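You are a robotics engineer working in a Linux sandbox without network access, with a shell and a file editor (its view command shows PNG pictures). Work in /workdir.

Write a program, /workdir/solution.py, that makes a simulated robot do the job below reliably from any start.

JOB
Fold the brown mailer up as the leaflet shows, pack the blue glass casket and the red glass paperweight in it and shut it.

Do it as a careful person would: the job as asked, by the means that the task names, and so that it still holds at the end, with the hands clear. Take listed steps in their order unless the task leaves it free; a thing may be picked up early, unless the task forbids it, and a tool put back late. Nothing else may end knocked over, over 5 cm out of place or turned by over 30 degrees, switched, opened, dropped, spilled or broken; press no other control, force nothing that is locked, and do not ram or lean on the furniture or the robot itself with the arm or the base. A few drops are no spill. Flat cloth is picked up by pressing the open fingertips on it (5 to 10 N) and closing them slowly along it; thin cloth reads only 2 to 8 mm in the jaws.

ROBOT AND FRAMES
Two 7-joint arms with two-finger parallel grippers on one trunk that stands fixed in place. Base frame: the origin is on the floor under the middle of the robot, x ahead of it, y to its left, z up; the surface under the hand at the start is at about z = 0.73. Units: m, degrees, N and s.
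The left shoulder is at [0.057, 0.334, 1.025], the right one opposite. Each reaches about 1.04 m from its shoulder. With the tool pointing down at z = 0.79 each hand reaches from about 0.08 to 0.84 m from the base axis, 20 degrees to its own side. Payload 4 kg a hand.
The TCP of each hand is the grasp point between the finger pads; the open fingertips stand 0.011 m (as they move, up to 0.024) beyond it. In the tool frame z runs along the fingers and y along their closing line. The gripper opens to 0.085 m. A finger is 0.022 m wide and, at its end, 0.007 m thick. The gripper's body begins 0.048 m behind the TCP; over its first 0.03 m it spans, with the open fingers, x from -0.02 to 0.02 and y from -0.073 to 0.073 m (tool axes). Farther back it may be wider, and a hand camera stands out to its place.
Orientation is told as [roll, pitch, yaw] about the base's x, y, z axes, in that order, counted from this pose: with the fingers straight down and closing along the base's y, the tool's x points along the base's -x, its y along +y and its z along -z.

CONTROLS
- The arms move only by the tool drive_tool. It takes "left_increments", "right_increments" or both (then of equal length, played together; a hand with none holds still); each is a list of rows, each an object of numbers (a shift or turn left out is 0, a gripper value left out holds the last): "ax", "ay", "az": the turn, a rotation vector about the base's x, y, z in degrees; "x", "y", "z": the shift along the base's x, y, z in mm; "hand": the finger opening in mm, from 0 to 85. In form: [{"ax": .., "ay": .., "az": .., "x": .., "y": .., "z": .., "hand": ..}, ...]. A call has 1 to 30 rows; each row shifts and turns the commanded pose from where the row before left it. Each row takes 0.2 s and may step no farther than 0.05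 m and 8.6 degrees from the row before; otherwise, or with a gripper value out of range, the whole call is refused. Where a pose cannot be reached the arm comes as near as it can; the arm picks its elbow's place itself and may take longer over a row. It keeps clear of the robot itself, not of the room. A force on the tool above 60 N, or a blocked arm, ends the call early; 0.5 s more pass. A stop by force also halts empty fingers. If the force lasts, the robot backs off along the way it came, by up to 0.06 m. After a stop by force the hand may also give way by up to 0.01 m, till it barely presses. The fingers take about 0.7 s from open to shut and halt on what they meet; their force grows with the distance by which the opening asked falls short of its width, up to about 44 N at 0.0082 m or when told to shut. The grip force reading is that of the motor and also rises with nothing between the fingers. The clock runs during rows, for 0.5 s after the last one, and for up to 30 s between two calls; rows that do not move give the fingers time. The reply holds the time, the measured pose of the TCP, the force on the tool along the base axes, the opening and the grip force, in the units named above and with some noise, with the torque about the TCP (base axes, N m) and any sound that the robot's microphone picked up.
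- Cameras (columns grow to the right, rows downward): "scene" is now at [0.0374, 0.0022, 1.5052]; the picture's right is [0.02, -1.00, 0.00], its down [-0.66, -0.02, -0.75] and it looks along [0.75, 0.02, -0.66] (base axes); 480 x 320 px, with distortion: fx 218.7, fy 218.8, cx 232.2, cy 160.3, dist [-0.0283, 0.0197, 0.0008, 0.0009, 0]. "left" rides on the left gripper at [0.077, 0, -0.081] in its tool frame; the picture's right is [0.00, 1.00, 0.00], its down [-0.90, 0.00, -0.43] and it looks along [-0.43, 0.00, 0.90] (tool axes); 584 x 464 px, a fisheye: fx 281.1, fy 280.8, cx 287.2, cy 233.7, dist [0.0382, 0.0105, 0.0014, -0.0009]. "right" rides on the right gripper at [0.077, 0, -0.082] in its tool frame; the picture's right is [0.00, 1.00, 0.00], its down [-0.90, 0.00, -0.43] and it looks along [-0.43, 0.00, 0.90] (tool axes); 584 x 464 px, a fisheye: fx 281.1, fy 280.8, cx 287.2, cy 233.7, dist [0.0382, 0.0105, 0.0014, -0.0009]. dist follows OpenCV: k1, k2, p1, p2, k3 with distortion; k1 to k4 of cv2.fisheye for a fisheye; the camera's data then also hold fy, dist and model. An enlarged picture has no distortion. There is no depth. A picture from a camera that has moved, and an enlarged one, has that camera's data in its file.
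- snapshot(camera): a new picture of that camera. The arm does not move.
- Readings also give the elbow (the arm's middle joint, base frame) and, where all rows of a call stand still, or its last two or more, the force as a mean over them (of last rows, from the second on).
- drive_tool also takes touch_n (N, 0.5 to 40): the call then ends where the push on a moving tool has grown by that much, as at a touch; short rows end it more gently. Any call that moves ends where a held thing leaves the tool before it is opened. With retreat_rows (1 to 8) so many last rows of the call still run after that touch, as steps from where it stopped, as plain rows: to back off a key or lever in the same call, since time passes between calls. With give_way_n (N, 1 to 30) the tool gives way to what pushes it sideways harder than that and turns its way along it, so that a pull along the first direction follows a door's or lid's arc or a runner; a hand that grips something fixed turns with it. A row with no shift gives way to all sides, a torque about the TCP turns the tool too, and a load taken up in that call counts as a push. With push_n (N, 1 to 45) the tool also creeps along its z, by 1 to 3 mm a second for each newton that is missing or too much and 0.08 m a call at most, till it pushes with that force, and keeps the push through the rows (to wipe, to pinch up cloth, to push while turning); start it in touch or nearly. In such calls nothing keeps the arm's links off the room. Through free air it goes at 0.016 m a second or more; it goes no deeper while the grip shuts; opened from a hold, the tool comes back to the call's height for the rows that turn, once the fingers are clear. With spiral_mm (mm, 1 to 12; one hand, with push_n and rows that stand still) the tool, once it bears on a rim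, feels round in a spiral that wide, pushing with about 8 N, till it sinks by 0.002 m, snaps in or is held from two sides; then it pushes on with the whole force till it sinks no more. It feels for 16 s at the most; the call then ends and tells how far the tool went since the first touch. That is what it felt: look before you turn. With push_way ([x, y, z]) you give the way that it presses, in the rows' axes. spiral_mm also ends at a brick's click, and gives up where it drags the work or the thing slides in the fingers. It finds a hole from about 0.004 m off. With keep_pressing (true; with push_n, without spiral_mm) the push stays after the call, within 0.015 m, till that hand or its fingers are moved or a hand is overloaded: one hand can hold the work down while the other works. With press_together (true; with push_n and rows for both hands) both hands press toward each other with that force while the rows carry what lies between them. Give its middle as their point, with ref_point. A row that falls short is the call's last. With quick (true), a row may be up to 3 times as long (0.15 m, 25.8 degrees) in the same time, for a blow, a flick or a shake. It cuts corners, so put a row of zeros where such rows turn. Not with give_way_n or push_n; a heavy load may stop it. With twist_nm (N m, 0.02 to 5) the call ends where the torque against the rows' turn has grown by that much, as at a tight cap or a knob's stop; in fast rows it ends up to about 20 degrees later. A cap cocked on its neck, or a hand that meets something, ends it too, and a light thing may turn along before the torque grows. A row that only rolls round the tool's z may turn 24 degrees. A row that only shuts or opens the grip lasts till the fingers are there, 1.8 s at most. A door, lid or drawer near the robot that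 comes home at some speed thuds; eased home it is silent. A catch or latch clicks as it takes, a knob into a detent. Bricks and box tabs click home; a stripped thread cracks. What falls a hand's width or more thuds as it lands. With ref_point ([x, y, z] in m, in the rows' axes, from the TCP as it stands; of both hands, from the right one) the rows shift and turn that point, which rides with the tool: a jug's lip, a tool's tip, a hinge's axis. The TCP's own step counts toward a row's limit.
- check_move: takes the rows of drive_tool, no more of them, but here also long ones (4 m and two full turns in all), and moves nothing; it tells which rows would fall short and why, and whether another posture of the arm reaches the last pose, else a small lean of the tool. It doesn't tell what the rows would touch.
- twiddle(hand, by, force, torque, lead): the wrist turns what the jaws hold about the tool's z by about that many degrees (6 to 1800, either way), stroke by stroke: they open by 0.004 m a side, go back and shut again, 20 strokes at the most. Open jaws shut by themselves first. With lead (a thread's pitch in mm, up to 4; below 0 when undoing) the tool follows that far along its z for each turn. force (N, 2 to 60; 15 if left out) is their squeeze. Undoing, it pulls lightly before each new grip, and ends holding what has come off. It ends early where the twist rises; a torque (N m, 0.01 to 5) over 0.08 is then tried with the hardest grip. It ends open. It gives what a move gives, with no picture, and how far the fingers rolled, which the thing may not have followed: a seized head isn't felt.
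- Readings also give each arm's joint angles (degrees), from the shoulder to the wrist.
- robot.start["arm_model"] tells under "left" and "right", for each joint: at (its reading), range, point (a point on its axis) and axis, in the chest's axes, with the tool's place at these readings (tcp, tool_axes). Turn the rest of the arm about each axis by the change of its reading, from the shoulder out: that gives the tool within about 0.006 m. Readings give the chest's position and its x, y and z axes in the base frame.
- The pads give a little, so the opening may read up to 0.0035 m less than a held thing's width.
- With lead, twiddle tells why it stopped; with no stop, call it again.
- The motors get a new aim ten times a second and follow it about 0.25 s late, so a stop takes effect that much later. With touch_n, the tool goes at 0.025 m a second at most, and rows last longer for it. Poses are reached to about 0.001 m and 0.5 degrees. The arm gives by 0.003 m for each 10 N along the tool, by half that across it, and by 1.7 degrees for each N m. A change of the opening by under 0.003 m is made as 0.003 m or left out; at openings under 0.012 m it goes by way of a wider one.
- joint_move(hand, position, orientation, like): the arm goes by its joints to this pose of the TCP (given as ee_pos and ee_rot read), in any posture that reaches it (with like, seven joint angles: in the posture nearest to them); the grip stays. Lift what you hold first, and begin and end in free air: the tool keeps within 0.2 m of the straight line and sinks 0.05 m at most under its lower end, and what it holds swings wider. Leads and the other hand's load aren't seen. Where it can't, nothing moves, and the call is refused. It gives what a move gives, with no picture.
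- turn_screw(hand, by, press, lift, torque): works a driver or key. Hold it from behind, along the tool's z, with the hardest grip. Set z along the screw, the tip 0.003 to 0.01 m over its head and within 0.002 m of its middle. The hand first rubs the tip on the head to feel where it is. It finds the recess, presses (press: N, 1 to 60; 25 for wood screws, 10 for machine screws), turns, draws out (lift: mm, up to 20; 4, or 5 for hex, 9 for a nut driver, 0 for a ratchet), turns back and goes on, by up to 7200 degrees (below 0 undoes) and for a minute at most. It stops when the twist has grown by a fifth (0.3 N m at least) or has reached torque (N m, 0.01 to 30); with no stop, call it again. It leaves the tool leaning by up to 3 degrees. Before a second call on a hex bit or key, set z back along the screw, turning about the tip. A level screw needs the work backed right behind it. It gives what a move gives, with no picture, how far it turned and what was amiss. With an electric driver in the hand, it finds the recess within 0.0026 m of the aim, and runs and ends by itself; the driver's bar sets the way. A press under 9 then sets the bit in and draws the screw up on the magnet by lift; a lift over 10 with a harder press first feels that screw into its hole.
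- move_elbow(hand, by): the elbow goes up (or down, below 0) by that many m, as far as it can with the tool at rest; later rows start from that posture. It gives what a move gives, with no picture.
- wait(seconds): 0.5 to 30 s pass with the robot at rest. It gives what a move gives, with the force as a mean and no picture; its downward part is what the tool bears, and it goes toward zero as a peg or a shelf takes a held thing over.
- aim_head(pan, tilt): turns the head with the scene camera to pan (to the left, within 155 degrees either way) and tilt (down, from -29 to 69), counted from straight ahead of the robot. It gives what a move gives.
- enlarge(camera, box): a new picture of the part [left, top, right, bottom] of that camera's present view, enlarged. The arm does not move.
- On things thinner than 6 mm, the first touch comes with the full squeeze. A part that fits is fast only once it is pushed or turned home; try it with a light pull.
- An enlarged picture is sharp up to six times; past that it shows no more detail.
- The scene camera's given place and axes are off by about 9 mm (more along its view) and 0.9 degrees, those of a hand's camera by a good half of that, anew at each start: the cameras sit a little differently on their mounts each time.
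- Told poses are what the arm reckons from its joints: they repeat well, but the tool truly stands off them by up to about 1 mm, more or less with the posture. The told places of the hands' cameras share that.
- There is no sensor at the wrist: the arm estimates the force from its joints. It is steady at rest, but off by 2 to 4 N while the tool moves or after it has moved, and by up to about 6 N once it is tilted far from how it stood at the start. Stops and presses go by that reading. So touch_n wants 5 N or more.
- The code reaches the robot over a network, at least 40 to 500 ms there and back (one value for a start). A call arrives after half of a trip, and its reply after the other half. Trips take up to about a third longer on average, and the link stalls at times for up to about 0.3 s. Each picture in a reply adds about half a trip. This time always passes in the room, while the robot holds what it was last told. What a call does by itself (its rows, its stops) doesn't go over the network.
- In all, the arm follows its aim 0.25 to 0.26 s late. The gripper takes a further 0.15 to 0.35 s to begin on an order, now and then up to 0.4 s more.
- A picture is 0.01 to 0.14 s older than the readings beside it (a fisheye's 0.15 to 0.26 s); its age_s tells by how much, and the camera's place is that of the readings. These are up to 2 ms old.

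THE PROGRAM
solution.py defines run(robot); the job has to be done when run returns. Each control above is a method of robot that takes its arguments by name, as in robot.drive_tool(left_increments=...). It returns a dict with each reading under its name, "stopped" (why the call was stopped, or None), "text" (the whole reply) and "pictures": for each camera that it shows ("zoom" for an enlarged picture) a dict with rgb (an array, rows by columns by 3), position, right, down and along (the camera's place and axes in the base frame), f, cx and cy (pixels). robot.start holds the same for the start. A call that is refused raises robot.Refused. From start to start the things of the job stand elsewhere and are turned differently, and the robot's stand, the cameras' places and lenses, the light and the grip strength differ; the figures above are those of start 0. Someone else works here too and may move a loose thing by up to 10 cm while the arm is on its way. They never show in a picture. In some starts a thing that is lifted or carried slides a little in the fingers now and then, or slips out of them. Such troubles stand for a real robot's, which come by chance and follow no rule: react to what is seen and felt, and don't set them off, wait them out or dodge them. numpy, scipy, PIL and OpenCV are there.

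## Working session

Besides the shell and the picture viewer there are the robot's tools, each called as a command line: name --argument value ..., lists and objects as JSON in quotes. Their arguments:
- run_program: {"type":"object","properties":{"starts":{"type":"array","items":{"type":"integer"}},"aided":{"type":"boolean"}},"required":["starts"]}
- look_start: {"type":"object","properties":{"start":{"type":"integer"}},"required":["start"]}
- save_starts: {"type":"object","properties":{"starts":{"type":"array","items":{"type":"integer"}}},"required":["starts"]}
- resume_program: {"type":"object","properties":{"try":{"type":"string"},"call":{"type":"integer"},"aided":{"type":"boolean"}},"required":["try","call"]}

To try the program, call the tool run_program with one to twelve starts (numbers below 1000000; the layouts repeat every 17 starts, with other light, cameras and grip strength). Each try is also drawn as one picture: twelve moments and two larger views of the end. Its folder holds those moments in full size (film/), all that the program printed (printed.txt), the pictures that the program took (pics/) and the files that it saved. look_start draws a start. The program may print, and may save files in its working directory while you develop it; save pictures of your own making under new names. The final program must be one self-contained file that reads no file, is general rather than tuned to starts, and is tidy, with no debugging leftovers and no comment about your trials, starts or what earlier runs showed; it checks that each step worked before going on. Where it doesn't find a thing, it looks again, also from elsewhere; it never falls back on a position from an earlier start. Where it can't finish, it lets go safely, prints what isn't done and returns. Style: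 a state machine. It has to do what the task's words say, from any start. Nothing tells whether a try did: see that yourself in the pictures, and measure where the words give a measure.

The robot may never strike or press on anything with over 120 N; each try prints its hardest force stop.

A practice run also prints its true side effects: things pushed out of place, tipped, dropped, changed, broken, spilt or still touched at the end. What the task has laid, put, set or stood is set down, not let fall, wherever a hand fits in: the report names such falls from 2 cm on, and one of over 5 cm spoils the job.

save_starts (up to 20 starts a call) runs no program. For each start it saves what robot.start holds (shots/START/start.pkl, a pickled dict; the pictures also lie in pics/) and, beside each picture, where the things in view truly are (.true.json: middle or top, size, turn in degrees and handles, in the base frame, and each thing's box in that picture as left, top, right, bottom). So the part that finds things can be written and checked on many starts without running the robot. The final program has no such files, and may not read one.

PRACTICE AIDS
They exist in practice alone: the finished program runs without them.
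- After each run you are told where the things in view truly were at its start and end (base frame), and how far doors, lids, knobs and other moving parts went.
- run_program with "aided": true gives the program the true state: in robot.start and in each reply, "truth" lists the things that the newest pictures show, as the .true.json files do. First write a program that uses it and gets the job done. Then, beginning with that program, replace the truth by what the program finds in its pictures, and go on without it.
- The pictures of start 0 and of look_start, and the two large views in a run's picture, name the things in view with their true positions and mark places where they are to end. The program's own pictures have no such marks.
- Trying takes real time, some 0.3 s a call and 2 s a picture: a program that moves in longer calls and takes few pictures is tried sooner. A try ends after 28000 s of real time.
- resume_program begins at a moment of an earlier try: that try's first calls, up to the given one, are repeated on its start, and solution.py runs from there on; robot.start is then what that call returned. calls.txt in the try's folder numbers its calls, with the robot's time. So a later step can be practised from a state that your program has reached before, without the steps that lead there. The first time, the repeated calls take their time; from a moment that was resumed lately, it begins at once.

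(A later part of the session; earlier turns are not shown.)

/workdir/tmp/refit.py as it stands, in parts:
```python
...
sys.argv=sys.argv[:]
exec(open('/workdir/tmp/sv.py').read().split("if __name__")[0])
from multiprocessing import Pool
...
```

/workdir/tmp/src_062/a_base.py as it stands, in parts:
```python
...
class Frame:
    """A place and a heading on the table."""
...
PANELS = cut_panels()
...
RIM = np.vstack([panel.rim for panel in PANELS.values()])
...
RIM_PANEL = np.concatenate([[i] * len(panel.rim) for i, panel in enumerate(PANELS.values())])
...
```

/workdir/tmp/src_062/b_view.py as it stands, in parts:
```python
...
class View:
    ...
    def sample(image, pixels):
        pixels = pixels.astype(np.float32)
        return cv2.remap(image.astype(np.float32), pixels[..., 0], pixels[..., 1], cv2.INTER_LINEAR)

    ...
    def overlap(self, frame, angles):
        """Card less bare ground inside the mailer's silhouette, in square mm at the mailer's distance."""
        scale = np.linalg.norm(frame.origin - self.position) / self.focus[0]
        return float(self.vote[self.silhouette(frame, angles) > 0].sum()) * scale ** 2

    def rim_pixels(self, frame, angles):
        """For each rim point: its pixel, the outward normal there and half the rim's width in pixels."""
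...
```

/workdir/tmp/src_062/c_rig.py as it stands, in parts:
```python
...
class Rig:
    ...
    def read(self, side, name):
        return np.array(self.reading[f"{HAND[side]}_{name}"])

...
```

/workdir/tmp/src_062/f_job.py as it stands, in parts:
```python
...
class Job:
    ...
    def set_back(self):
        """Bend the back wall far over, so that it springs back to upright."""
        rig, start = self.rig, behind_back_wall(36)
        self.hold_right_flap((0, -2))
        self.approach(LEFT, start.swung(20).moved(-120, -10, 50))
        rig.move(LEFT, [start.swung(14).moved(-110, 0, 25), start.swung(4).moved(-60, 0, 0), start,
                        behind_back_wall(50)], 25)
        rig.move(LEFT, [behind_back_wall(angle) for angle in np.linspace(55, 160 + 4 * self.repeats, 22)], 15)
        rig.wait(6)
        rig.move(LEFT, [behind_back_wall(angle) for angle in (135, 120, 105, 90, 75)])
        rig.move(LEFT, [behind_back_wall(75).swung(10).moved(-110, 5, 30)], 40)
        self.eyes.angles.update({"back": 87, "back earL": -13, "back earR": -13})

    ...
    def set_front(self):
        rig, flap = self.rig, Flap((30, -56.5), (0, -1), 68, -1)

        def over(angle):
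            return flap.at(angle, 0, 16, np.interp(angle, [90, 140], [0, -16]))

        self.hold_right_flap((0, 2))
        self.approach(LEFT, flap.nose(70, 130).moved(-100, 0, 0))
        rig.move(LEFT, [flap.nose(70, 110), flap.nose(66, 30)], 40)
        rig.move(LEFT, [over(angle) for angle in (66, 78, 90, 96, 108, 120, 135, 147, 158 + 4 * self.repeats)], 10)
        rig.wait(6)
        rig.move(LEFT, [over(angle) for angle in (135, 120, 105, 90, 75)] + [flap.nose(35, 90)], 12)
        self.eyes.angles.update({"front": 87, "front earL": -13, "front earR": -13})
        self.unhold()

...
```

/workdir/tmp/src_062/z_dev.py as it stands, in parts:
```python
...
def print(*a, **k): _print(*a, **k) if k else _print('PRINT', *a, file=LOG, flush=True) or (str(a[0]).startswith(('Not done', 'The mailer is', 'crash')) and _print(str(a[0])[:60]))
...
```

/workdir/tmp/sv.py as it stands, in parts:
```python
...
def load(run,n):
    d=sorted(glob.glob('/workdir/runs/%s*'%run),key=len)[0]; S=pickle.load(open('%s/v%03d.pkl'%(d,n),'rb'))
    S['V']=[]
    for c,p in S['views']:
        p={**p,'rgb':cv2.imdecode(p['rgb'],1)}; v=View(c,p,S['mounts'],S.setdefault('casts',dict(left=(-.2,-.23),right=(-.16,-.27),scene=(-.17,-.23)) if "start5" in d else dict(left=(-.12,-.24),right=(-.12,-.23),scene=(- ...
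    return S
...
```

```bash
cd /workdir && cat src/c_rig.py src/e_poses.py; cat tmp/sv.py
```

```text
# ---------------------------------------------------------------- arms and hands

SHOULDER = {LEFT: np.array([57, 334, 1025.0]), RIGHT: np.array([57, -334, 1025.0])}
HOME = {LEFT: (400, 540, 1000), RIGHT: (380, -400, 1000)}
HOME_JOINTS = {LEFT: [-30, 20, 0, 90, 0, 70, 0], RIGHT: [10, 20, 0, 90, 0, 70, 0]}
TOOL_AT_REST = np.diag([-1.0, 1, -1])
TIP_TO_WRIST, WRIST_REACH = 333, 690


def tip_length(opening):
    """How far the fingertips stand beyond the TCP; they swing on links as the gripper closes."""
    return 11 + np.sqrt(57.1 ** 2 - (opening / 2 - 5.5) ** 2) - np.sqrt(57.1 ** 2 - 37 ** 2)


def tool_axes(fingers, camera):
    """Tool axes with the fingers pointing one way and the camera's side facing as near as may be another."""
    z = unit(fingers)
    x = unit(np.asarray(camera) - z * (z @ camera))
    return np.c_[x, np.cross(z, x), z]


def leaning(azimuth, lean, camera):
    """Tool axes of a hand that points down with its wrist leaning toward an azimuth."""
    return tool_axes(about_z(azimuth) @ about_v(lean) @ DOWN, camera)


def mirrored(side, axes):
    """The right hand's axes as they are, or mirrored for the left hand."""
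    return np.diag([side, 1, 1]) @ axes @ np.diag([1, side, 1])


def corner_drop(axes):
    """How far the lowest corner of the closed fingertips lies below their middle."""
    return 11 * abs(axes[2, 0]) + 7 * abs(axes[2, 1])


def reaching(side, point, beyond=TIP_TO_WRIST, least=0):
    """The most upright direction of the fingers from which the arm reaches a point in the base frame."""
    inward = unit((SHOULDER[side] - point) * [1, 1, 0])
    for lean in range(least, 60, 2):
        c, s = cos_sin(lean)
        fingers = DOWN * c - inward * s
        if np.linalg.norm(point - fingers * beyond - SHOULDER[side]) < WRIST_REACH:
            break
    return fingers


class Pose(namedtuple("Pose", "tip axes opening", defaults=[0])):
    """The point between the fingertips, the tool's axes and the opening, in the mailer's frame."""

    def moved(self, *shift):
        return self._replace(tip=np.add(self.tip, shift))

    def backed(self, length):
        return self._replace(tip=self.tip - self.axes[:, 2] * length)

    def swung(self, angle):
        return self._replace(axes=about_z(angle) @ self.axes)

    def dipped(self, angle):
        """Turned about the closing line, with the wrist going toward the camera's side."""
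        return self._replace(axes=self.axes @ about_v(-angle))

    def opened(self, opening):
        return self._replace(opening=opening)


class Arm:
    """Kinematics of one arm in the base frame."""

    def __init__(self, start, side):
        model, chest = start["arm_model"][HAND[side]], np.array(start["chest axes"])
        self.at, self.limits = np.array(model["at"]), np.array(model["range"]).T + [[2], [-2]]
        self.points = (model["point"] @ chest + start["chest position"]) * 1000
        self.pivots = unit(model["axis"] @ chest)
        self.tcp = (model["tcp"] @ chest + start["chest position"]) * 1000
        self.axes = Rotation.from_matrix((model["tool_axes"] @ chest).T).as_matrix()

    def forward(self, joints):
        turn, shift, points, pivots = np.eye(3), np.zeros(3), [], []
        for point, pivot, angle in zip(self.points, self.pivots, joints - self.at):
            points.append(turn @ point + shift)
            pivots.append(turn @ pivot)
            step = turned(pivot * angle)
            turn, shift = turn @ step, shift + turn @ (point - step @ point)
        return turn @ self.tcp + shift, turn @ self.axes, np.array(points), np.array(pivots)

    def solve(self, joints, tcp, axes):
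        """Joint angles for a pose, found from the given ones; the last joint may wind without end."""
        joints, (low, high) = np.array(joints, float), self.limits.copy()
        low[6], high[6] = -720, 720
        for _ in range(60):
            now, now_axes, points, pivots = self.forward(joints)
            error = np.r_[(tcp - now) / 300, Rotation.from_matrix(axes @ now_axes.T).as_rotvec()]
            if np.linalg.norm(error) < 2e-3:
                break
            jacobian = np.r_[np.cross(pivots, now - points).T / 300, pivots.T]
            inverse = jacobian.T @ np.linalg.inv(jacobian @ jacobian.T + 1e-3 * np.eye(6))
            ease = -np.sign(joints) * np.maximum(0, abs(joints) - high + 12) * [0, .5, 0, 0, .5, .5, 0]
            ease[2] = -.02 * joints[2]
            step = np.degrees(inverse @ error) + (np.eye(7) - inverse @ jacobian) @ ease
            joints = np.clip(joints + step * min(1, 15 / (abs(step).max() + 1e-9)), low, high)
        return joints


class Rig:
    """Both hands, moved through poses that are given in the mailer's frame."""

    def __init__(self, robot):
        self.robot, self.reading = robot, robot.start
        self.arms = {side: Arm(robot.start, side) for side in HAND}
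        self.frame = Frame(0, 0, 0)
        self.aim = {side: self.tcp(side) for side in HAND}
        self.asked = {side: self.width(side) for side in HAND}
        self.braced = {}
        self.clicks = 0

    def call(self, control, **arguments):
        try:
            reply = getattr(self.robot, control)(**arguments)
        except self.robot.Refused as refusal:
            raise Setback(str(refusal)) from refusal
        if "left_ee_pos" in reply:
            self.reading = reply
        self.clicks += sum(line.count("click") for line in reply["text"].splitlines() if "heard" in line)
        return reply

    def read(self, side, name):
        return np.array(self.reading[f"{HAND[side]}_{name}"])

    def width(self, side):
        return float(self.read(side, "gripper_width")) * 1000

    def force(self, side):
        return self.read(side, "ft_force") @ self.frame.axes

    def tcp(self, side):
        turn = Rotation.from_euler("xyz", self.read(side, "ee_rot"), degrees=True)
        return self.read(side, "ee_pos") * 1000, turn.as_matrix() @ TOOL_AT_REST

    def pose_of(self, tcp, axes, opening):
        return Pose(self.frame.from_world(tcp + axes[:, 2] * tip_length(opening)), self.frame.axes.T @ axes, opening)

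    def tcp_of(self, pose):
        axes = self.frame.axes @ pose.axes
        return self.frame.to_world(pose.tip) - axes[:, 2] * tip_length(pose.opening), axes

    def pose(self, side):
        return self.pose_of(*self.tcp(side), max(self.asked[side], 0))

    def sync(self, *sides):
        """Count further moves from where the hands really are."""
        self.aim.update({side: self.tcp(side) for side in sides})

    def wait(self, seconds):
        self.call("wait", seconds=seconds)

    def rows(self, paths, step, turn):
        """Rows for drive_tool along the paths, and for each row the index of the pose that it heads for."""
        rows, heading = {side: [] for side in paths}, []
        for i, poses in enumerate(zip(*paths.values())):
            legs = {}
            for side, pose in zip(paths, poses):
                (tcp, axes), (new_tcp, new_axes) = self.aim[side], self.tcp_of(pose)
                legs[side] = np.r_[new_tcp - tcp, Rotation.from_matrix(new_axes @ axes.T).as_rotvec(degrees=True)]
                self.aim[side] = new_tcp, new_axes
            count = max(int(max(np.linalg.norm(leg[:3]) / step, np.linalg.norm(leg[3:]) / turn)) + 1
                        for leg in legs.values())
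            heading += [i] * count
            for side, pose in zip(paths, poses):
                row = dict(zip(("x", "y", "z", "ax", "ay", "az"), (legs[side] / count).tolist()))
                if abs(pose.opening - self.asked[side]) > .5:
                    row["hand"] = self.asked[side] = float(np.clip(pose.opening, 0, 85))
                rows[side] += [row] * count
        return rows, heading

    def play(self, rows, slack, options):
        """Send rows, going on past those that fall short by slack in all. Gives why and in which row it ended."""
        done = missed = 0
        while done < len(next(iter(rows.values()))):
            batch = {f"{HAND[side]}_increments": rows[side][done:done + 30] for side in rows}
            reply = self.call("drive_tool", **batch, **options)
            if reply["stopped"]:
                row = re.search(r"row (\d+)", reply["stopped"])
                return reply["stopped"], done + (int(row[1]) - 1 if row else 0)
            short = re.search(r"row (\d+):[^;]*; short by ([\d.]+) m and ([\d.]+) degrees", reply["text"])
            missed += max(float(short[2]) * 1000, float(short[3])) if short else 0
            if missed > slack or "out of reach" in reply["text"] and not short:
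                return "a pose is out of reach", done
            done += int(short[1]) if short else 30
        return None, done

    def move_both(self, paths, step=20, turn=7, slack=10, carrying=False, **options):
        """Drive hands along paths of equal length. Tells whether a touch that was asked for ended the move."""
        for _ in range(8):
            rows, heading = self.rows(paths, step, turn)
            reason, row = self.play(rows, slack, options)
            if reason is None:
                return False
            self.sync(*paths)
            self.asked.update(dict.fromkeys(paths, -1))
            if "changed by" in reason and "touch_n" in options:
                return True
            if carrying or "left the tool" not in reason:
                break
            paths = {side: path[heading[row]:] for side, path in paths.items()}
        raise Setback(reason)

    def move(self, side, path, step=20, **options):
        return self.move_both({side: list(path)}, step, **options)

    def route(self, side, goal):
        """The straight way to a pose.

        The hand rolls on the half that is farther from the mailer, the way round that keeps its last joint in range.
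        """
        (tcp, axes), (new_tcp, new_axes) = self.aim[side], self.tcp_of(goal)
        swing = unit(np.cross(axes[:, 2], new_axes[:, 2])) * np.degrees(
            np.arccos(np.clip(axes[:, 2] @ new_axes[:, 2], -1, 1)))
        rest = (turned(swing) @ axes).T @ new_axes
        roll = np.degrees(np.arctan2(rest[1, 0], rest[0, 0]))

        steps = np.arange(1, 9) / 8
        nearing = np.linalg.norm(new_tcp - self.frame.origin) < np.linalg.norm(tcp - self.frame.origin)
        rolled = np.clip(2 * steps - (not nearing), 0, 1)

        def way(roll):
            return [(tcp + (new_tcp - tcp) * t, turned(swing * t) @ axes @ about_z(roll * share))
                    for t, share in zip(steps, rolled)]

        def winding(roll):
            joints = self.read(side, "joint angles")
            for target in way(roll):
                joints = self.arms[side].solve(joints, *target)
            return abs(joints[6])

        if winding(roll) > 150:
            roll = min(roll, roll - 360 * np.sign(roll), key=winding)
        return [self.pose_of(*target, goal.opening) for target in way(roll)]

    def fly_both(self, goals, **options):
        """Go through free air, and end with the elbows up, where they are clear of each other and the room."""
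        for _ in range(2):
            self.sync(*goals)
            self.move_both({side: self.route(side, goal) for side, goal in goals.items()}, 45, 8.4, 80, **options)
            for side in goals:
                if abs(self.read(side, "joint angles")[2]) > 25:
                    self.call("move_elbow", hand=HAND[side], by=.4)
            off = max(max(np.linalg.norm(self.tcp(side)[0] - self.aim[side][0]),
                          abs(self.tcp(side)[1] - self.aim[side][1]).max() * 100) for side in goals)
            if off < 8:
                return
        require(off < 40, "a pose is out of reach")

    def fly(self, side, goal, **options):
        self.fly_both({side: goal}, **options)

    def home(self, side):
        """Go by the joints to a place beside the work, in a posture that leaves the view free."""
        if np.linalg.norm(self.tcp(side)[0] - HOME[side]) > 10:
            reply = self.call("joint_move", hand=HAND[side], position=[x / 1000 for x in HOME[side]],
                              orientation=[0, 0, 180], like=HOME_JOINTS[side])
            require(not reply["stopped"], reply["stopped"])
        self.sync(side)

    def rise(self, side, height=260):
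        """Go straight up, clear of the mailer."""
        self.sync(side)
        pose = self.pose(side)
        if pose.tip[2] < height - 20:
            self.move(side, [pose.moved(0, 0, height - pose.tip[2])], 45)

    def press(self, side, force, rows, shift=(0, 0)):
        """Push down with a force and keep pushing, shifting sideways in the first three rows. Tells if that held."""
        self.braced[side] = self.braced.get(side, 0) + np.r_[shift, 0]
        x, y, _ = (self.frame.axes @ np.r_[shift, 0] / 3).tolist()
        increments = {f"{HAND[side]}_increments": [{"x": x, "y": y}] * 3 + [{"x": 0}] * (rows - 3)}
        reply = self.call("drive_tool", **increments, push_n=force, push_way=[0, 0, -1], keep_pressing=True)
        self.sync(side)
        if reply["stopped"]:
            del self.braced[side]
        return not reply["stopped"]

    def bear_down(self, side, force, brace):
        """Press, then shift the hand's aim until the sideways force on it is brace. Tells if that held."""
        return ((side in self.braced or self.press(side, force, 8))
                and self.press(side, force, 6, (self.force(side)[:2] - brace) / 1.3))

    def stop_pressing(self, side):
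        """Lift a pressing hand, taking back its sideways shift as the push fades so that it drags nothing."""
        self.sync(side)
        eased = self.pose(side).moved(*(UP * 18 - self.braced.pop(side, 0)))
        self.move(side, [eased, eased.moved(0, 0, 16)], 11)
        self.sync(side)

# ---------------------------------------------------------------- hand poses at the mailer

ERECTED = {"front": 89, "back": 89, **{name + x: angle for x in "LR" for name, angle in (
    ("front ear", 90), ("back ear", 90), ("outer", 90), ("top", 92), ("inner", 88))}}


def against(name, point, angles, axes):
    """Closed fingertips against the outer face of a panel, at a point of the flat blank."""
    spot, panel = on_panel(name, [*point, 0], angles)
    tip = spot + axes[:, :2] @ ([10, 5] * np.tanh(-5 * panel[:, 2] @ axes[:, :2]))
    return Pose(np.r_[tip[:2], max(tip[2], corner_drop(axes) + 1)], axes)


class Flap:
    """Poses in which the narrow side of the closed fingers lifts a flap that lies on the table."""

    def __init__(self, hinge, away, length, camera):
        self.hinge, self.away = np.r_[hinge, 0.0], np.r_[away, 0.0]
        self.length, self.camera = length, camera

    def nose(self, out, height, lean=0):
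        """The fingers' leading corner this far out from the hinge and this high, leaning over the flap."""
        c, s = cos_sin(lean)
        return Pose(self.hinge + self.away * (out + 11 * c) + UP * (height + 11 * s),
                    tool_axes(self.away * s + DOWN * c, self.away * self.camera))

    def at(self, angle, bite, lap=0, lean=0):
        """The flap held at an angle; the fingers press in by bite and reach below its edge by lap."""
        c, s = cos_sin(angle)
        if angle <= 90:
            return self.nose(self.length * c + 1.5 * s - bite * c ** .5, self.length * s - .5 - lap, lean)
        return self.nose((self.length - lap) * c + 1.5 * s, (self.length - lap) * s + 1.5 - 1.5 * c, lean)


def corner_cage(place, corner, side, heading, gap):
    """Closed fingertips on the table in a notch between an ear and a side wall of the blank lying at a place."""
    frame = Frame(*place)
    half = (11, 7) if heading % 180 == 0 else (7, 11)
    point = frame.to_world([corner[0] * (137 + gap + half[0]), corner[1] * (58 + gap + half[1]), 0])
    axes = tool_axes(reaching(side, point), about_z(place[2] + heading)[:, 0])
    return point + UP * (corner_drop(axes) - 2), axes


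def wing_pinch(back, wing, out, opening):
    """The left wing between the fingers, whose tips are this far out from its crease."""
    tip, panel = on_panel("wingL", [-77 - out, 188, 1.5], {"back": back, "wingL": wing})
    return Pose(tip, tool_axes(panel[:, 0], panel[:, 1]), opening)


def behind_back_wall(angle):
    def blend(values):
        return np.interp(angle, [45, 70, 95, 120, 150], values)

    axes = leaning(blend([168, 162, 160, 163, 170]), blend([64, 61, 58, 52, 48]), UP)
    return against("back", (-62, blend([122, 118, 114, 112, 110])), {"back": angle}, axes)


def ear(side, end):
    return f"{WALL[end]} ear{SUFFIX[side]}"


def behind_ear(side, end, angle):
    def blend(back, front):
        return np.interp(angle, [0, 45, 90, 150], back if end == BACK else front)

    name = ear(side, end)
    axes = leaning(blend([160, 172, 188, 198], [186, 182, 178, 174]), blend([57, 57, 60, 62], [57] * 4), [0, 1, 0])
    point = side * (85 + blend([36, 36, 36, 38], [38, 36, 33, 36])), end * 83
    return against(name, point, {WALL[end]: 86, name: angle}, mirrored(-side, axes))


def behind_wall(end, angle):
    """The right hand behind the front wall, or behind the root of the wing that the back wall carries."""
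    if end == BACK:
        return against("wingR", (97, 160), {"back": angle}, mirrored(LEFT, leaning(165, 55, [0, 1, 0])))
    return against("front", (68, -98.5), {"front": angle}, mirrored(LEFT, leaning(190, 57, [0, 1, 0])))


def side_folds(side, outer, top, inner):
    return {"outer" + SUFFIX[side]: outer, "top" + SUFFIX[side]: top, "inner" + SUFFIX[side]: inner}


def under_side(side, outer, bend, lap, lean):
    """The fingers lifting a side flap by its edge; bend is shared by the two creases of the wall's top."""
    name, angles = "inner" + SUFFIX[side], side_folds(side, outer, bend / 2, bend / 2)
    axes = mirrored(side, about_u(8 * outer / 90) @ leaning(0, lean, [1, 0, 0]))
    if outer + bend + lean > 95:
        return against(name, (side * (229 - lap), 0), angles, axes)
    return Pose(on_panel(name, [side * 229, 0, 0], angles)[0] + axes[:, 2] * lap + axes[:, 0] * 9, axes)


def on_ridge(side, outer, top, lean, depth):
    """The fingertips on the crease between a side wall's top and its inner wall."""
    axes = mirrored(side, about_u(8) @ leaning(0, lean, [1, 0, 0]))
    ridge, _ = on_panel("inner" + SUFFIX[side], [side * 163, 0, 0], side_folds(side, outer, top, 27))
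    return Pose(ridge + axes[:, 2] * depth + axes[:, 0] * 2, axes)


def astride_side(side, outer, top, inner, out, lean, opening=None):
    """One finger on the inner wall, this far from its crease; the other on the outer wall unless opened wider."""
    spot, _ = on_panel("inner" + SUFFIX[side], [side * (163 + out), 0, 0], side_folds(side, outer, top, inner))
    axes = about_v(side * lean) @ about_u(22) @ tool_axes(DOWN, [0, 1, 0])
    across = axes[:, 1] * np.sign(axes[0, 1]) * side
    if opening is None:
        opening = (89.8 - side * spot[0]) / abs(across[0])
    return Pose(spot + across * opening / 2 + [0, 2, 4], axes, opening)


def wall_pinch(side, opening):
    return Pose(np.array([side * 85.0, -24, 48]), about_u(20) @ tool_axes(DOWN, [0, -1, 0]), opening)


def tipped_at(u):
    """How a hand that reaches into the box this far along it is tipped, so as to clear the nearer side wall."""
    return about_v(np.clip(-.38 * u, -15, 15))


def tuck_pinch(angle, opening):
    """The tuck's right corner between the fingers."""
    tip, panel = on_panel("tuck", [42, 262.4, 1.5], {**ERECTED, "tuck": angle})
    c, s = cos_sin(55)
    return Pose(tip, tool_axes(panel @ [-s, -c, 0], panel @ [c, -s, 0]), opening)


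def behind_wing(side, angle):
    name = "wing" + SUFFIX[side]
    axes = mirrored(-side, leaning(np.interp(angle, [0, 45, 90, 150], [160, 172, 188, 200]), 72, [0, 1, 0]))
    return against(name, (side * 117, 176.6), {**ERECTED, name: angle}, axes)


def astride_lid(lid, tuck, opening=None):
    """One finger on the tuck, the other on the lid unless opened wider."""
    angles, lean = {**ERECTED, "lid": lid + 1, "tuck": tuck}, np.interp(lid, [20, 55], [0, 20])
    out = np.interp(tuck, [70, 100], [45, 42]) - np.interp(lid, [0, 45, 60, 73], [0, 2, 7, 14])
    spot, _ = on_panel("tuck", [0, 234.4 + out, 0], angles)
    across = np.r_[0, cos_sin(lean)]
    if opening is None:
        point, panel = on_panel("lid", [0, 180, 0], angles)
        opening = (point - spot) @ panel[:, 2] / (across @ panel[:, 2])
    return Pose(spot + across * opening / 2, about_u(lean) @ tool_axes(DOWN, [-1, 0, 0]), opening)


def on_lid(lid, lean=0, opening=76):
    """One finger on the lid, the other clear in front of the box."""
    spot, _ = on_panel("lid", [0, 189.4, 0], {**ERECTED, "lid": lid + 1})
    return Pose(spot - np.r_[0, cos_sin(lean)] * opening / 2, about_u(lean) @ tool_axes(DOWN, [-1, 0, 0]), opening)

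# show views: run n [n...]  -> tmp/m.png with model overlay
import pickle,sys,glob
for f in('a_base','b_view','c_rig','d_eyes'): exec(open('/workdir/src/%s.py'%f).read())
np.set_printoptions(precision=1,suppress=True,linewidth=200)
def load(run,n):
    d=sorted(glob.glob('/workdir/runs/%s*'%run),key=len)[0]; S=pickle.load(open('%s/v%03d.pkl'%(d,n),'rb'))
    S['V']=[]
    for c,p in S['views']:
        p={**p,'rgb':cv2.imdecode(p['rgb'],1)}; v=View(c,p,S['mounts'],S.setdefault('casts',dict(left=(-.2,-.23),right=(-.16,-.27),scene=(-.17,-.23)) if "start5" in d else dict(left=(-.12,-.24),right=(-.12,-.23),scene=(-.16,-.22)))); v.raw=p; S['V'].append(v)
    return S
def draw(v,frame=None,angles=None,W=584,H=464):
    im=np.ascontiguousarray(v.raw['rgb'][...,::-1])
    if frame is not None:
        for p in v.project(rim_at(frame,angles)): 
            if 0<=p[0]<im.shape[1] and 0<=p[1]<im.shape[0]: im[int(p[1]+.5)%im.shape[0],int(p[0]+.5)%im.shape[1]]=(255,255,0)
    k=min(W/im.shape[1],H/im.shape[0]); im=cv2.resize(im,None,fx=k,fy=k,interpolation=cv2.INTER_AREA if k<1 else cv2.INTER_LINEAR); o=np.zeros((H,W,3),np.uint8); o[:im.shape[0],:im.shape[1]]=im[:H,:W]; return o
def sheet(ims,cols=3):
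    cols=min(cols,len(ims)); ims=ims+[ims[0]*0]*(-len(ims)%cols); cv2.imwrite('/workdir/tmp/m.png',np.vstack([np.hstack(ims[i:i+cols]) for i in range(0,len(ims),cols)]))
if __name__=='__main__':
    ims=[]
    for a in sys.argv[2:]:
        n,_,k=a.rstrip('o').partition('.'); S=load(sys.argv[1],int(n))
        for v in (S['V'] if not k else [S['V'][int(k)]]): ims.append(draw(v,Frame(*S['place']) if a.endswith('o') else None,S['angles']))
    sheet(ims,2 if len(ims)==4 else 3)
```

```bash
cd /workdir && grep -n -i "ear\|v02[0-9]\|v03" runs/063_start65/log.txt | cut -c1-260 | tail -50; python3 tmp/sv.py 063_start65 25o
```

```text
231:  check_ears:1414 586 l[-20 -70 215] F[0 3 -2] w0 e0 q-4/5/48/-26 
232:  check_ears:1414 590 l[-299 -70 215] F[0 -2 -2] w0 e1 q23/-10/49/41 
233:SEE 29 check_ears:1414 at [452.9 219.  -87.2] moved [-0.6 -0.5 -0.2] err [-0.1 -1.   0.8] n=412 q=0.93 ba=75/75 beL=85/84 fr=62/76 feL=25/87
234:FAIL fold the left ears check_ears Setback('an ear still stands out')
235:PRINT fold the left ears: an ear still stands out
241:STATE fold the left ears call 309 try 3
247:  fold_ears:1401 620 l[-168 100 98] F[-2 0 -2] w0 e1 q-29/-21/79/27 
248:  fold_ears:1401 621 ELBOW l[-168 99 99] F[-1 -1 -3] w0 e1 q-7/-38/86/39 
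249:SEE 31 fold_ears:1401 at [455.  220.2 -87. ] moved [ 0.7  1.4 -0.1] err [ 1.  -0.8  1. ] n=257 q=0.94 fr=62/76 feL=25/87
250:  fold_ears:1402 625 l[-116 79 28] F[-3 -1 -2] w0 e1 q-8/-30/88/44 
251:  fold_ears:1403 629 l[-52 28 25] F[-1 -1 -2] w0 e0 q-22/-61/43/86 ba=72 beL=143
252:  fold_ears:1404 634 
253:  fold_ears:1406 636 l[-184 27 46] F[-4 -1 -3] w0 e1 q-10/-40/70/66 beL=84
254:  fold_ears:1401 638 l[-170 -100 99] F[-3 -2 -2] w0 e2 q-8/-34/67/74 
255:SEE 32 fold_ears:1401 at [455.  222.2 -86.9] moved [0.1 2.1 0.1] err [0.  1.2 1.1] n=466 q=0.86 fr=62/76 feL=25/87
256:  fold_ears:1402 643 l[-119 -80 28] F[-3 -1 -3] w0 e0 q-11/-41/54/80 
257:  fold_ears:1403 646 l[-56 -29 26] F[-3 -1 -2] w0 e1 q-13/-40/58/65 fr=74 feL=144
258:  fold_ears:1404 651 
259:  fold_ears:1406 653 l[-183 -27 46] F[-3 0 -4] w0 e1 q-8/-32/73/65 feL=88
260:  fold_ears:1409 657 l[-241 -49 160] F[-1 -1 -3] w0 e1 q25/-20/56/-46 
261:  fold_ears:1409 658 ELBOW l[-240 -50 160] F[-2 -1 -3] w0 e0 q25/-20/57/-46 
265:  check_ears:1414 664 l[-240 -49 215] F[-1 0 -4] w0 e0 q26/-16/66/-51 
266:  check_ears:1414 668 l[-20 -70 215] F[1 -1 -3] w0 e0 q-4/5/47/-26 
267:  check_ears:1414 672 l[-299 -69 215] F[0 0 -4] w0 e1 q22/-10/49/41 
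268:SEE 33 check_ears:1414 at [453.5 220.  -87.1] moved [-1.5 -2.3 -0.2] err [-0.5 -1.   0.9] n=425 q=0.93 ba=73/72 beL=85/84 fr=65/74 feL=29/87
269:FAIL fold the left ears check_ears Setback('an ear still stands out')
270:PRINT fold the left ears: an ear still stands out
275:STATE fold the left ears call 349 try 4
281:  fold_ears:1401 702 l[-169 99 97] F[-3 -1 -3] w0 e1 q-29/-20/79/28 
282:  fold_ears:1401 703 ELBOW l[-169 99 98] F[-4 -1 -3] w0 e0 q-7/-37/86/40 
283:SEE 35 fold_ears:1401 at [455. 221. -87.] moved [ 1.6  1.5 -0.1] err [ 0. -1.  1.] n=288 q=0.98 fr=65/74 feL=29/87
284:  fold_ears:1402 706 l[-115 79 27] F[-2 1 -3] w0 e1 q-8/-30/88/44 
285:  fold_ears:1403 711 l[-52 28 24] F[-3 -1 -5] w0 e1 q-22/-61/44/85 ba=70 beL=142
286:  fold_ears:1404 716 
287:  fold_ears:1406 718 l[-183 27 46] F[-2 -2 -4] w0 e1 q-10/-40/70/66 beL=84
288:  fold_ears:1401 720 l[-173 -101 99] F[-2 1 -4] w0 e1 q-8/-34/67/74 
289:SEE 36 fold_ears:1401 at [454.9 221.8 -86.8] moved [-0.1  0.8  0.2] err [-0.1 -0.2  1.2] n=515 q=0.86 fr=65/74 feL=29/87
290:  fold_ears:1402 724 l[-119 -80 28] F[-1 -2 -3] w0 e1 q-11/-41/54/79 
291:  fold_ears:1403 728 l[-56 -29 25] F[-4 1 -1] w0 e1 q-13/-41/58/65 feL=146
292:  fold_ears:1404 732 
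293:  fold_ears:1406 735 l[-182 -27 46] F[-2 -1 -3] w0 e1 q-8/-33/72/64 feL=88
294:  fold_ears:1409 739 l[-240 -49 160] F[-1 0 -4] w0 e1 q25/-20/56/-46 
295:  fold_ears:1409 740 ELBOW l[-241 -50 160] F[0 0 -4] w0 e1 q25/-20/56/-46 
299:  check_ears:1414 746 l[-240 -50 215] F[0 0 -3] w0 e1 q26/-16/65/-51 
300:  check_ears:1414 750 l[-19 -70 215] F[2 -2 -2] w0 e1 q-4/5/48/-26 
301:  check_ears:1414 753 l[-301 -70 215] F[1 -1 -2] w0 e1 q22/-10/49/42 
302:SEE 37 check_ears:1414 at [454.4 221.  -87.1] moved [-0.5 -0.9 -0.3] err [-0.6 -1.   0.9] n=394 q=0.93 ba=70/70 beL=85/84 fr=64/73 feL=29/87
303:FAIL fold the left ears check_ears Setback('an ear still stands out')
304:PRINT fold the left ears: an ear still stands out
310:PRINT Not done: fold the left ears, fold the right ears, square the walls, lift the right side, crease the right side, roll the right side in, lift the left side, crease the left side, roll the left side in, draw the box near, pack the casket, pack the pap
```

View /workdir/tmp/m.png

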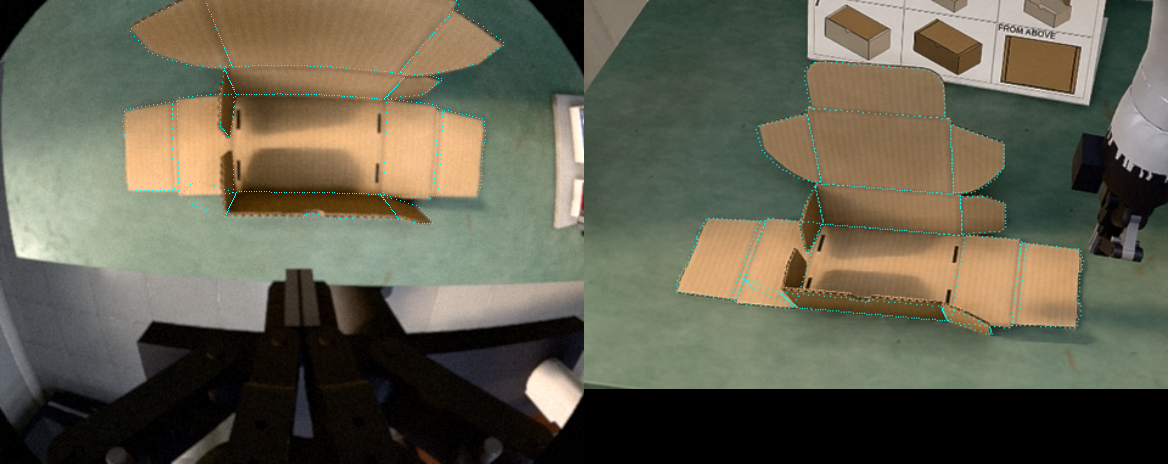

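```bash
cd /workdir && cat > tmp/earcurve.py <<'E'
import sys,re,glob
exec(open('/workdir/tmp/sv.py').read().split("if __name__")[0])
def rimscore(v,frame,angles,name):
    i=list(PANELS).index(name); sel=(RIM_PANEL==i)&(abs(RIM[:,0])>88)
    px,n,half=v.rim_pixels(frame,angles)
    line=px[sel,None]+n[sel,None]*np.arange(-3,3.1,1.)[:,None]
    L=v.sample(v.light[...,1],line)
    return np.minimum(np.ptp(L,axis=1),.4).mean()
for run in sys.argv[1:]:
  for d in sorted(glob.glob('runs/%s*'%run)):
    for l in open(d+'/log.txt'):
        m=re.match(r'SEE (\d+) (check_ears|check_front_set)',l)
        if not m: continue
        S=load(d[5:],int(m[1])); F=Frame(*S['place'])
        for name in ('front earL','back earL','front earR','back earR'):
            A=range(-19,86,8)
            sc=np.array([sum(v.overlap(F,{**S['angles'],name:a}) for v in S['V']) for a in A])
            rs=np.array([sum(rimscore(v,F,{**S['angles'],name:a},name) for v in S['V']) for a in A])
            print(d[5:],m[1],m[2][6:10],name,int(S['angles'].get(name,0)),(sc-sc.max()).astype(int),(rs*100).astype(int))
E
python3 tmp/earcurve.py 063_start65 063_start59 | cut -c1-210
```

```text
063_start65 21 fron front earL -13 [-810 -262    0 -152 -270 -360 -410 -445 -471 -485 -497 -511 -522 -526] [22 45 50 33 29 21 18 15 11  9 11 10 10 13]
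063_start65 21 fron back earL -13 [    0  -174  -189  -175  -155  -227  -279  -363  -480  -598  -725  -851  -974 -1104] [51 30 24 14 16 17 16 15 12 10  8  9 10 14]
063_start65 21 fron front earR -13 [-262    0 -423 -477 -398 -347 -335 -335 -343 -357 -368 -372 -376 -379] [57 61 50 38 36 28 21 17 16 13 12 11 12 21]
063_start65 21 fron back earR -13 [ -143     0  -342  -612  -811  -992 -1213 -1408 -1631 -1819 -2008 -2184 -2323 -2393] [56 54 44 38 19 18 16 15 14 11 10 11 17 29]
063_start65 25 ears front earL 17 [-709 -319  -31  -18    0   -8  -43  -69  -98 -119 -135 -152 -169 -193] [15 24 30 15 10  9 13 14 18 19 24 25 32 74]
063_start65 25 ears back earL 85 [-1990 -2419 -2649 -2616 -2389 -2111 -1771 -1452 -1140  -865  -615  -389  -142     0] [21 17 23 28 14 12 12 13 15 17 20 25 43 78]
063_start65 25 ears front earR -13 [ -98    0 -368 -557 -635 -608 -587 -585 -616 -629 -657 -695 -727 -777] [49 63 51 37 29 24 20 15 15 13 13 13 16 21]
063_start65 25 ears back earR -13 [ -304     0  -388  -704  -954 -1153 -1354 -1578 -1822 -2086 -2340 -2574 -2801 -2931] [57 62 55 47 30 20 17 16 12 10 10 10 13 30]
063_start65 29 ears front earL 25 [-697 -325  -33  -21   -6    0  -15  -36  -63  -87 -106 -124 -141 -169] [15 23 34 16 10 11 13 14 16 18 21 23 28 69]
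063_start65 29 ears back earL 85 [-2298 -2675 -2897 -2872 -2708 -2437 -2088 -1766 -1409 -1084  -787  -482  -216     0] [19 16 22 26 14 12 12 13 15 15 19 24 34 75]
063_start65 29 ears front earR -13 [-107    0 -325 -520 -623 -656 -627 -630 -651 -688 -711 -761 -800 -845] [47 64 54 36 23 21 18 15 14 13 13 13 18 21]
063_start65 29 ears back earR -13 [ -399     0  -375  -706  -988 -1231 -1433 -1657 -1928 -2210 -2486 -2764 -3046 -3230] [55 64 59 52 36 24 18 16 13  9  9  9 14 29]
063_start65 33 ears front earL 29 [-676 -332    0  -35  -16   -3   -3  -39  -73  -99 -123 -143 -163 -179] [16 28 42 15  9 11 11 14 15 17 19 20 20 46]
063_start65 33 ears back earL 85 [-2387 -2746 -3094 -3105 -2967 -2761 -2445 -2077 -1719 -1374 -1005  -660  -343     0] [17 16 21 26 18 12 11 12 13 15 18 19 23 65]
063_start65 33 ears front earR -13 [-208    0 -303 -496 -598 -637 -601 -616 -650 -709 -749 -800 -861 -939] [51 67 65 37 23 18 15 15 14 13 14 15 21 20]
063_start65 33 ears back earR -13 [ -462     0   -92  -424  -771 -1058 -1320 -1617 -1858 -2195 -2533 -2882 -3208 -3471] [49 63 61 58 47 30 22 18 15 14 12 10 19 30]
063_start65 37 ears front earL 29 [-763 -397  -29  -20  -11    0   -1  -29  -54  -74  -86 -100 -114 -126] [15 26 45 20 10 10 11 13 15 17 19 22 26 65]
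063_start65 37 ears back earL 85 [-2558 -2919 -3153 -3116 -3008 -2749 -2451 -2072 -1703 -1334  -981  -637  -317     0] [14 13 20 25 14 10 10 11 13 15 18 20 31 70]
063_start65 37 ears front earR -13 [-163    0 -301 -505 -628 -666 -652 -635 -661 -690 -742 -801 -848 -906] [54 68 65 36 24 17 14 14 14 13 13 13 20 21]
063_start65 37 ears back earR -13 [ -477     0  -281  -634  -936 -1187 -1469 -1722 -1951 -2264 -2587 -2928 -3251 -3493] [52 67 57 52 41 26 18 16 13 10  9  9 14 30]
063_start59 19 fron front earL -13 [-109    0  -84  -52   -4    0    0    0   -1   -2   -5   -6   -9   -9] [54 68 59 31 24 17 17 13 11 10  7 10 11 15]
063_start59 19 fron back earL -13 [    0  -316  -417  -499  -512  -586  -640  -695  -774  -900 -1036 -1193 -1338 -1488] [37 31 27 14 14 15 14 13 10  9  8  8 10 14]
063_start59 19 fron front earR -13 [-281    0 -295 -279 -219 -221 -228 -237 -242 -248 -252 -253 -256 -261] [55 65 37 33 25 18 14 12 10 11 11 11 14 25]
063_start59 19 fron back earR -13 [  -54     0  -293  -535  -723  -873 -1081 -1300 -1495 -1708 -1893 -2085 -2249 -2378] [47 46 40 30 16 16 13 12 12 12 10 10 15 29]
063_start59 23 ears front earL 85 [-828 -877 -830 -744 -571 -400 -282 -184 -131  -93  -68  -30  -15    0] [20 25 25 18 11 11 12 13 16 19 22 28 30 70]
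063_start59 23 ears back earL 85 [-2267 -2652 -2888 -2836 -2674 -2433 -2097 -1777 -1441 -1146  -856  -559  -275     0] [14 13 19 19 11  9 10 11 12 16 20 21 32 70]
063_start59 23 ears front earR -13 [-267    0 -317 -486 -525 -489 -485 -503 -519 -555 -593 -621 -646 -677] [51 69 41 29 19 17 14 12 12 12 11 11 16 23]
063_start59 23 ears back earR -13 [ -458     0  -393  -746 -1038 -1270 -1491 -1735 -2003 -2278 -2577 -2860 -3123 -3373] [50 58 53 45 29 19 14 12 11  9  8  9 17 27]
063_start59 27 ears front earL 85 [-837 -881 -836 -733 -583 -408 -284 -195 -138  -90  -66  -33  -18    0] [20 23 24 18 12 11 11 13 15 20 25 28 41 72]
063_start59 27 ears back earL 83 [-1937 -2324 -2572 -2496 -2304 -1989 -1708 -1410 -1116  -843  -584  -357  -104     0] [13 11 19 18 10 11 12 13 14 15 20 26 52 75]
063_start59 27 ears front earR 85 [-717 -537 -427 -493 -467 -361 -267 -202 -144 -105  -75  -47  -18    0] [23 17 26 23 13 14 15 16 16 18 21 29 44 70]
063_start59 27 ears back earR 85 [-2570 -2849 -2946 -2793 -2545 -2178 -1796 -1470 -1164  -878  -599  -352  -145     0] [14 15 20 21 13 12 14 13 13 17 21 30 52 66]
```

```bash
cd /workdir && cat src/z_dev.py; cat tmp/refit.py; cat src/x_drop.py; cat src/mk.sh; ls runs | tail -50 | tr '\n' ' '; nproc
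```

```text
# ================= development hooks
import pickle, sys, os
np.set_printoptions(precision=1, suppress=True, linewidth=200)
LOG = open('log.txt', 'w')
def say(*a): print(*a, file=LOG, flush=True)
_print = print
def print(*a, **k): _print(*a, **k) if k else _print('PRINT', *a, file=LOG, flush=True) or (str(a[0]).startswith(('Not done', 'The mailer is', 'crash')) and _print(str(a[0])[:60]))
TRUTH, FRESH, NPIC = {}, {}, [0]
_N = {'front wall': 'front', 'back wall': 'back', 'lid': 'lid', 'tuck flap': 'tuck'}
for _s, _x in (('left', 'L'), ('right', 'R')):
    for _a, _b in (('back ear', 'back ear'), ('front ear', 'front ear'), ('lid wing', 'wing'), ('outer wall', 'outer'), ('wall top', 'top'), ('inner wall', 'inner')): _N[_s + ' ' + _a] = _b + _x
def _short(n): return ''.join(w[0] for w in n[:-1].split()) + n[-1] if n[-1] in 'LR' else n[:2]
def _tang(T): return {_N[n]: t['now'] for n, t in T.items() if n in _N and 'now' in t}
def _side(x):
    A = _tang(TRUTH); k = side_folds(x, 0, 0, 0); return " ".join("%.1f" % A[n] for n in k) + " tab u%.1f z%.1f" % tuple(abs(on_panel("inner" + SUFFIX[x], [x * 231.5, 30, 1.5], A)[0][[0]]).tolist() + [on_panel("inner" + SUFFIX[x], [x * 231.5, 30, 1.5], A)[0][2]])
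def _tplace():
    m = TRUTH.get('brown mailer'); return None if m is None else np.r_[np.array(m['centre'][:2]) * 1000, m['yaw']]
def _caller():
    f = sys._getframe(2); out = []
    while f:
        if isinstance(f.f_locals.get('self'), Job) and f.f_code.co_name not in ('approach', '<listcomp>', 'inspect', 'view_from_left_hand', 'step_aside', 'side_bends'): out.append('%s:%d' % (f.f_code.co_name, f.f_lineno))
        f = f.f_back
    return out[0] if out else ''
_call = Rig.call; _last = [{}]
def call(self, control, **a):
    r = _call(self, control, **a); FRESH.clear()
    for t in r.get('truth') or []: n = t['name'].replace('brown mailer ', ''); TRUTH[n] = FRESH[n] = t
    if control in ('drive_tool', 'joint_move', 'move_elbow') or control == 'wait' and a['seconds'] > .6:
        o = '  %-18s %4.0f' % (_caller(), r['time_s']) + {'move_elbow': ' ELBOW', 'joint_move': ' JM'}.get(control, '')
        for s in HAND:
            if HAND[s] + '_increments' in a or a.get('hand') == HAND[s]:
                o += ' %s%s F%s w%.0f e%.0f q%d/%d/%d/%d' % (HAND[s][0], self.pose_of(*self.tcp(s), self.width(s)).tip.round().astype(int), self.force(s).round().astype(int), self.width(s), np.linalg.norm(self.tcp(s)[0] - self.aim[s][0]), *self.read(s, 'joint angles')[[2, 4, 5, 6]])
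        A = _tang(FRESH); ch = {n: v for n, v in A.items() if abs(v - _last[0].get(n, 0)) > 1.5}; _last[0].update(ch)
        o += ' ' + ' '.join('%s=%.0f' % (_short(n), v) for n, v in sorted(ch.items()))
        if _caller().startswith(('roll_in', 'drop_tabs', 'seat_tabs', 'x_')):
            o += ''.join(' | %s g%.0f w%.1f' % (_side(s), self.read(s, 'gripper_force'), self.width(s)) for s in HAND if HAND[s] + '_increments' in a)
        if r['stopped']: o += ' STOP ' + str(r['stopped'])[:90]
        o += ''.join(' ' + l.replace('hand out of reach, approached as far as the arm can', 'SHORT')[:150] for l in r['text'].split('\n') if 'heard' in l or 'out of reach' in l and control != 'move_elbow' or 'stops so far' in l)
        say(re.sub(r'(?<=\S) +', ' ', o).replace('[ ', '['))
    return r
Rig.call = call
_vinit = View.__init__
def vinit(self, camera, picture, *a): _vinit(self, camera, picture, *a); self.raw = picture; self.truth = dict(FRESH)
View.__init__ = vinit
def _dump(eyes, views, tag, **k):
    NPIC[0] += 1
    pickle.dump(dict(views=[(v.camera, {**v.raw, 'rgb': cv2.imencode('.png', v.raw['rgb'])[1]}) for v in views], mounts=eyes.mounts, casts=eyes.casts, place=eyes.rig.frame.place, angles=dict(eyes.angles), tang=_tang(TRUTH), tplace=_tplace(), truth=dict(TRUTH), tag=tag, wide={k: v for k, v in eyes.wide.raw.items() if k != 'rgb'}, **k), open('v%03d.pkl' % NPIC[0], 'wb'))
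_settle = Eyes.settle; _fit = fit_mailer; _q = [0]
def fit_mailer(*a, **k): r = _fit(*a, **k); _q[0] = r[2:]; return r
def settle(self, views, free=()):
    _dump(self, views, _caller(), free=free); before = self.rig.frame.place
    try: _settle(self, views, free)
    finally:
        tp = _tplace(); A = _tang(TRUTH)
        say('SEE %d %s at %s moved %s err %s n=%d q=%.2f' % (NPIC[0], _caller(), self.rig.frame.place, self.rig.frame.place - before, None if tp is None else self.rig.frame.place - tp, *_q[0]), ' '.join('%s=%.0f/%.0f' % (_short(n), v, A.get(n, -99)) for n, v in sorted(self.angles.items()) if n in free or n in A and abs(v - A[n]) > 6))
Eyes.settle = settle
_cal = Eyes.calibrate
def calibrate(self):
    _cal(self); tp = _tplace(); say('CAL', self.rig.frame.place, None if tp is None else self.rig.frame.place - tp, _q[0], *self.mounts.values(), *[(c * 100).round() for c in map(np.array, self.casts.values())])
Eyes.calibrate = calibrate
_ft = fit_thing; _seen = []
def fit_thing(view, thing, near):
    r = _ft(view, thing, near); t = TRUTH.get(thing.name)
    if not any(view is v for v in _seen): _seen[:] = _seen[-2:] + [view]; _dump(JOB[0].eyes, [view], 'thing', thing=tuple(thing), near=near)
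    say('THING', NPIC[0], thing.name[:4], '%.2f' % r[0], r[1], *([] if t is None else ['err', r[1] - np.r_[t['centre'][:2], t.get('foot_top_z', [0, 0])[1]] * 1000, round((r[2] - t['yaw'] - (90 if thing is PAPERWEIGHT else 0) + 90) % 180 - 90), 'tilt', t.get('tilt')])); return r
JOB, CALLS, MODEL = [], [0], [None]
class _Stop(Exception): pass
_attempt = attempt
def attempt(job, name, action):
    JOB[:] = [job]; r = job.rig
    if action is STATES[name].step:
        L = job.layout
        pickle.dump(dict(state=name, mounts=job.eyes.mounts, casts=job.eyes.casts, angles=job.eyes.angles, place=r.frame.place, asked=r.asked, holder=job.holder, braced=r.braced, clicks=r.clicks, layout=L and dict(edge=L.edge, goal=L.goal, room=L.room.astype(np.float16)), wide=job.eyes.wide and job.eyes.wide.raw, model=MODEL[0], calls=CALLS[0], aim=r.aim), open('state_%03d.pkl' % CALLS[0], 'wb'))
        say('STATE', name, 'call', CALLS[0], 'try', job.repeats + 1, *(['goal', L.goal, 'edge', L.edge] if 'blank' in name else []))
        if name == STOP_AT: raise _Stop
    def logged(job, *a):
        try: action(job, *a)
        except Setback as e:
            say('FAIL', name, action.__name__, repr(e)[:200])
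            if HALT: raise _Stop
            raise
    return _attempt(job, name, logged)
_call2 = Rig.call
def call2(self, control, **a):
    CALLS[0] += 1; return _call2(self, control, **a)
Rig.call = call2
_run = run
def run(robot):
    global STOP_AT
    if RESUME and robot.start['time_s'] > 1:
        pass
        S = pickle.load(open(RESUME, 'rb')); CALLS[0] = S['calls']; MODEL[0] = S['model']; robot.start.update({k: v for k, v in S['model'].items() if k not in robot.start})
        _init = Job.__init__
        def init(self, robot):
            _init(self, robot); self.eyes.mounts.update(S['mounts']); self.eyes.angles = S['angles']; self.rig.frame = Frame(*S['place']); self.rig.asked = S['asked']; self.holder = S['holder']
            self.rig.braced = S.get('braced', {}); self.rig.clicks = S.get('clicks', 0); self.rig.aim = S.get('aim', self.rig.aim)
            if 'left_ee_pos' not in robot.start: self.rig.wait(.5)
            self.eyes.casts.update(S.get('casts', dict(left=(-.2, -.23), right=(-.16, -.27)))); self.eyes.wide = View('scene', S['wide'], self.eyes.mounts, self.eyes.casts)
            L = self.layout = Layout.__new__(Layout); L.edge = S['layout']['edge']; L.room = S['layout']['room'].astype(np.float32); L.plan = TableMap(self.eyes.wide, 5); L.goal = L.best_place()
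        Job.__init__ = init
        for n in list(STATES):
            if n == (FIRST or S['state']): break
            del STATES[n]
    else: MODEL[0] = {k: robot.start[k] for k in ('arm_model', 'chest axes', 'chest position')}
    try: _run(robot)
    except _Stop: print('stopped')
    except Exception:
        import traceback; say(traceback.format_exc()); print('crash')
import sys,glob,os
sys.argv=sys.argv[:]
exec(open('/workdir/tmp/sv.py').read().split("if __name__")[0])
from multiprocessing import Pool
cv2.setNumThreads(1)
def one(f):
    run=f.split('/')[-2]; n=int(f[-7:-4]); S=load(run,n)
    if S['tag']=='thing' or S['angles'].get('back',0)<30: return None
    fr=Frame(*S['place']); out=[]
    for free in (tuple(S['free']), tuple(dict.fromkeys((*S['free'],'back')))):
        r=fit_mailer(S['V'],fr,S['angles'],free); out.append(np.r_[r.frame.place-S['tplace'],r.share,r.angles['back']-S['tang'].get('back',0)])
    return run,n,S['tag'].split(':')[0],np.array(out)
fs=sorted(f for a in sys.argv[1:] for f in glob.glob('/workdir/runs/%s*/v*.pkl'%a))
with Pool(os.cpu_count()) as p: R=[r for r in p.map(one,fs,8) if r]
E=np.array([r[3] for r in R])
for k in (0,1): print(k,'p50',np.percentile(abs(E[:,k]),50,0).round(2),'p95',np.percentile(abs(E[:,k]),95,0).round(2),'max',abs(E[:,k]).max(0).round(1),'qmean',E[:,k,3].mean().round(3))
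for r in R:
    if abs(r[3][:,:2]).max()>4.5: print(r[0],r[1],r[2],*r[3])
DROPS = eval(open('/workdir/tmp/drops.txt').read()) if False else __DROPS__
_mv = Rig.move
def mv(self, side, path, *a, **k):
    path = list(path)
    if k.get('carrying') and abs(path[-1].tip[2] - 108) < .01 and JOB[0].carried and DROPS.get(JOB[0].carried[0].name[0]):
        d = np.array(DROPS[JOB[0].carried[0].name[0]].pop(0), float)
        say('DROP at', d)
        p = path[-1]._replace(tip=d)
        _mv(self, side, ([path[0]] if d[2] > 100 else []) + [p], 20, carrying=True)
        _mv(self, side, [p.opened(68)] * 5)
        JOB[0].carried = None
        raise Setback('dropped on purpose')
    return _mv(self, side, path, *a, **k)
Rig.move = mv
#!/bin/bash
# mk.sh [final] ; env RESUME=state pkl, FIRST=state name, STOP=state name, HALT=1 (stop at first setback), EXTRA=file
cd /workdir/src; cat [a-f]_*.py > /workdir/solution.py
if [ "$1" != final ]; then
echo -e "\nSTOP_AT='$STOP'; RESUME='$RESUME'; FIRST='$FIRST'; HALT='$HALT'" >> /workdir/solution.py; cat z_dev.py $EXTRA >> /workdir/solution.py
fi
python3 -m py_compile /workdir/solution.py && echo built
056_start30 056_start32 056_start33 057_start17 057_start18 057_start20 057_start25 057_start28 057_start32 058_start18 059_start1 059_start10 059_start13 059_start14 059_start16 059_start18 059_start25 059_start28 059_start30 059_start9 060_start34 060_start35 060_start36 060_start37 060_start38 060_start39 060_start40 060_start41 060_start46 060_start47 060_start49 060_start50 061_start34 062_start100 062_start101 062_start102 062_start103 062_start104 062_start105 062_start106 062_start107 062_start108 062_start109 062_start110 062_start111 063_start110 063_start59 063_start61 063_start63 063_start65 2
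```

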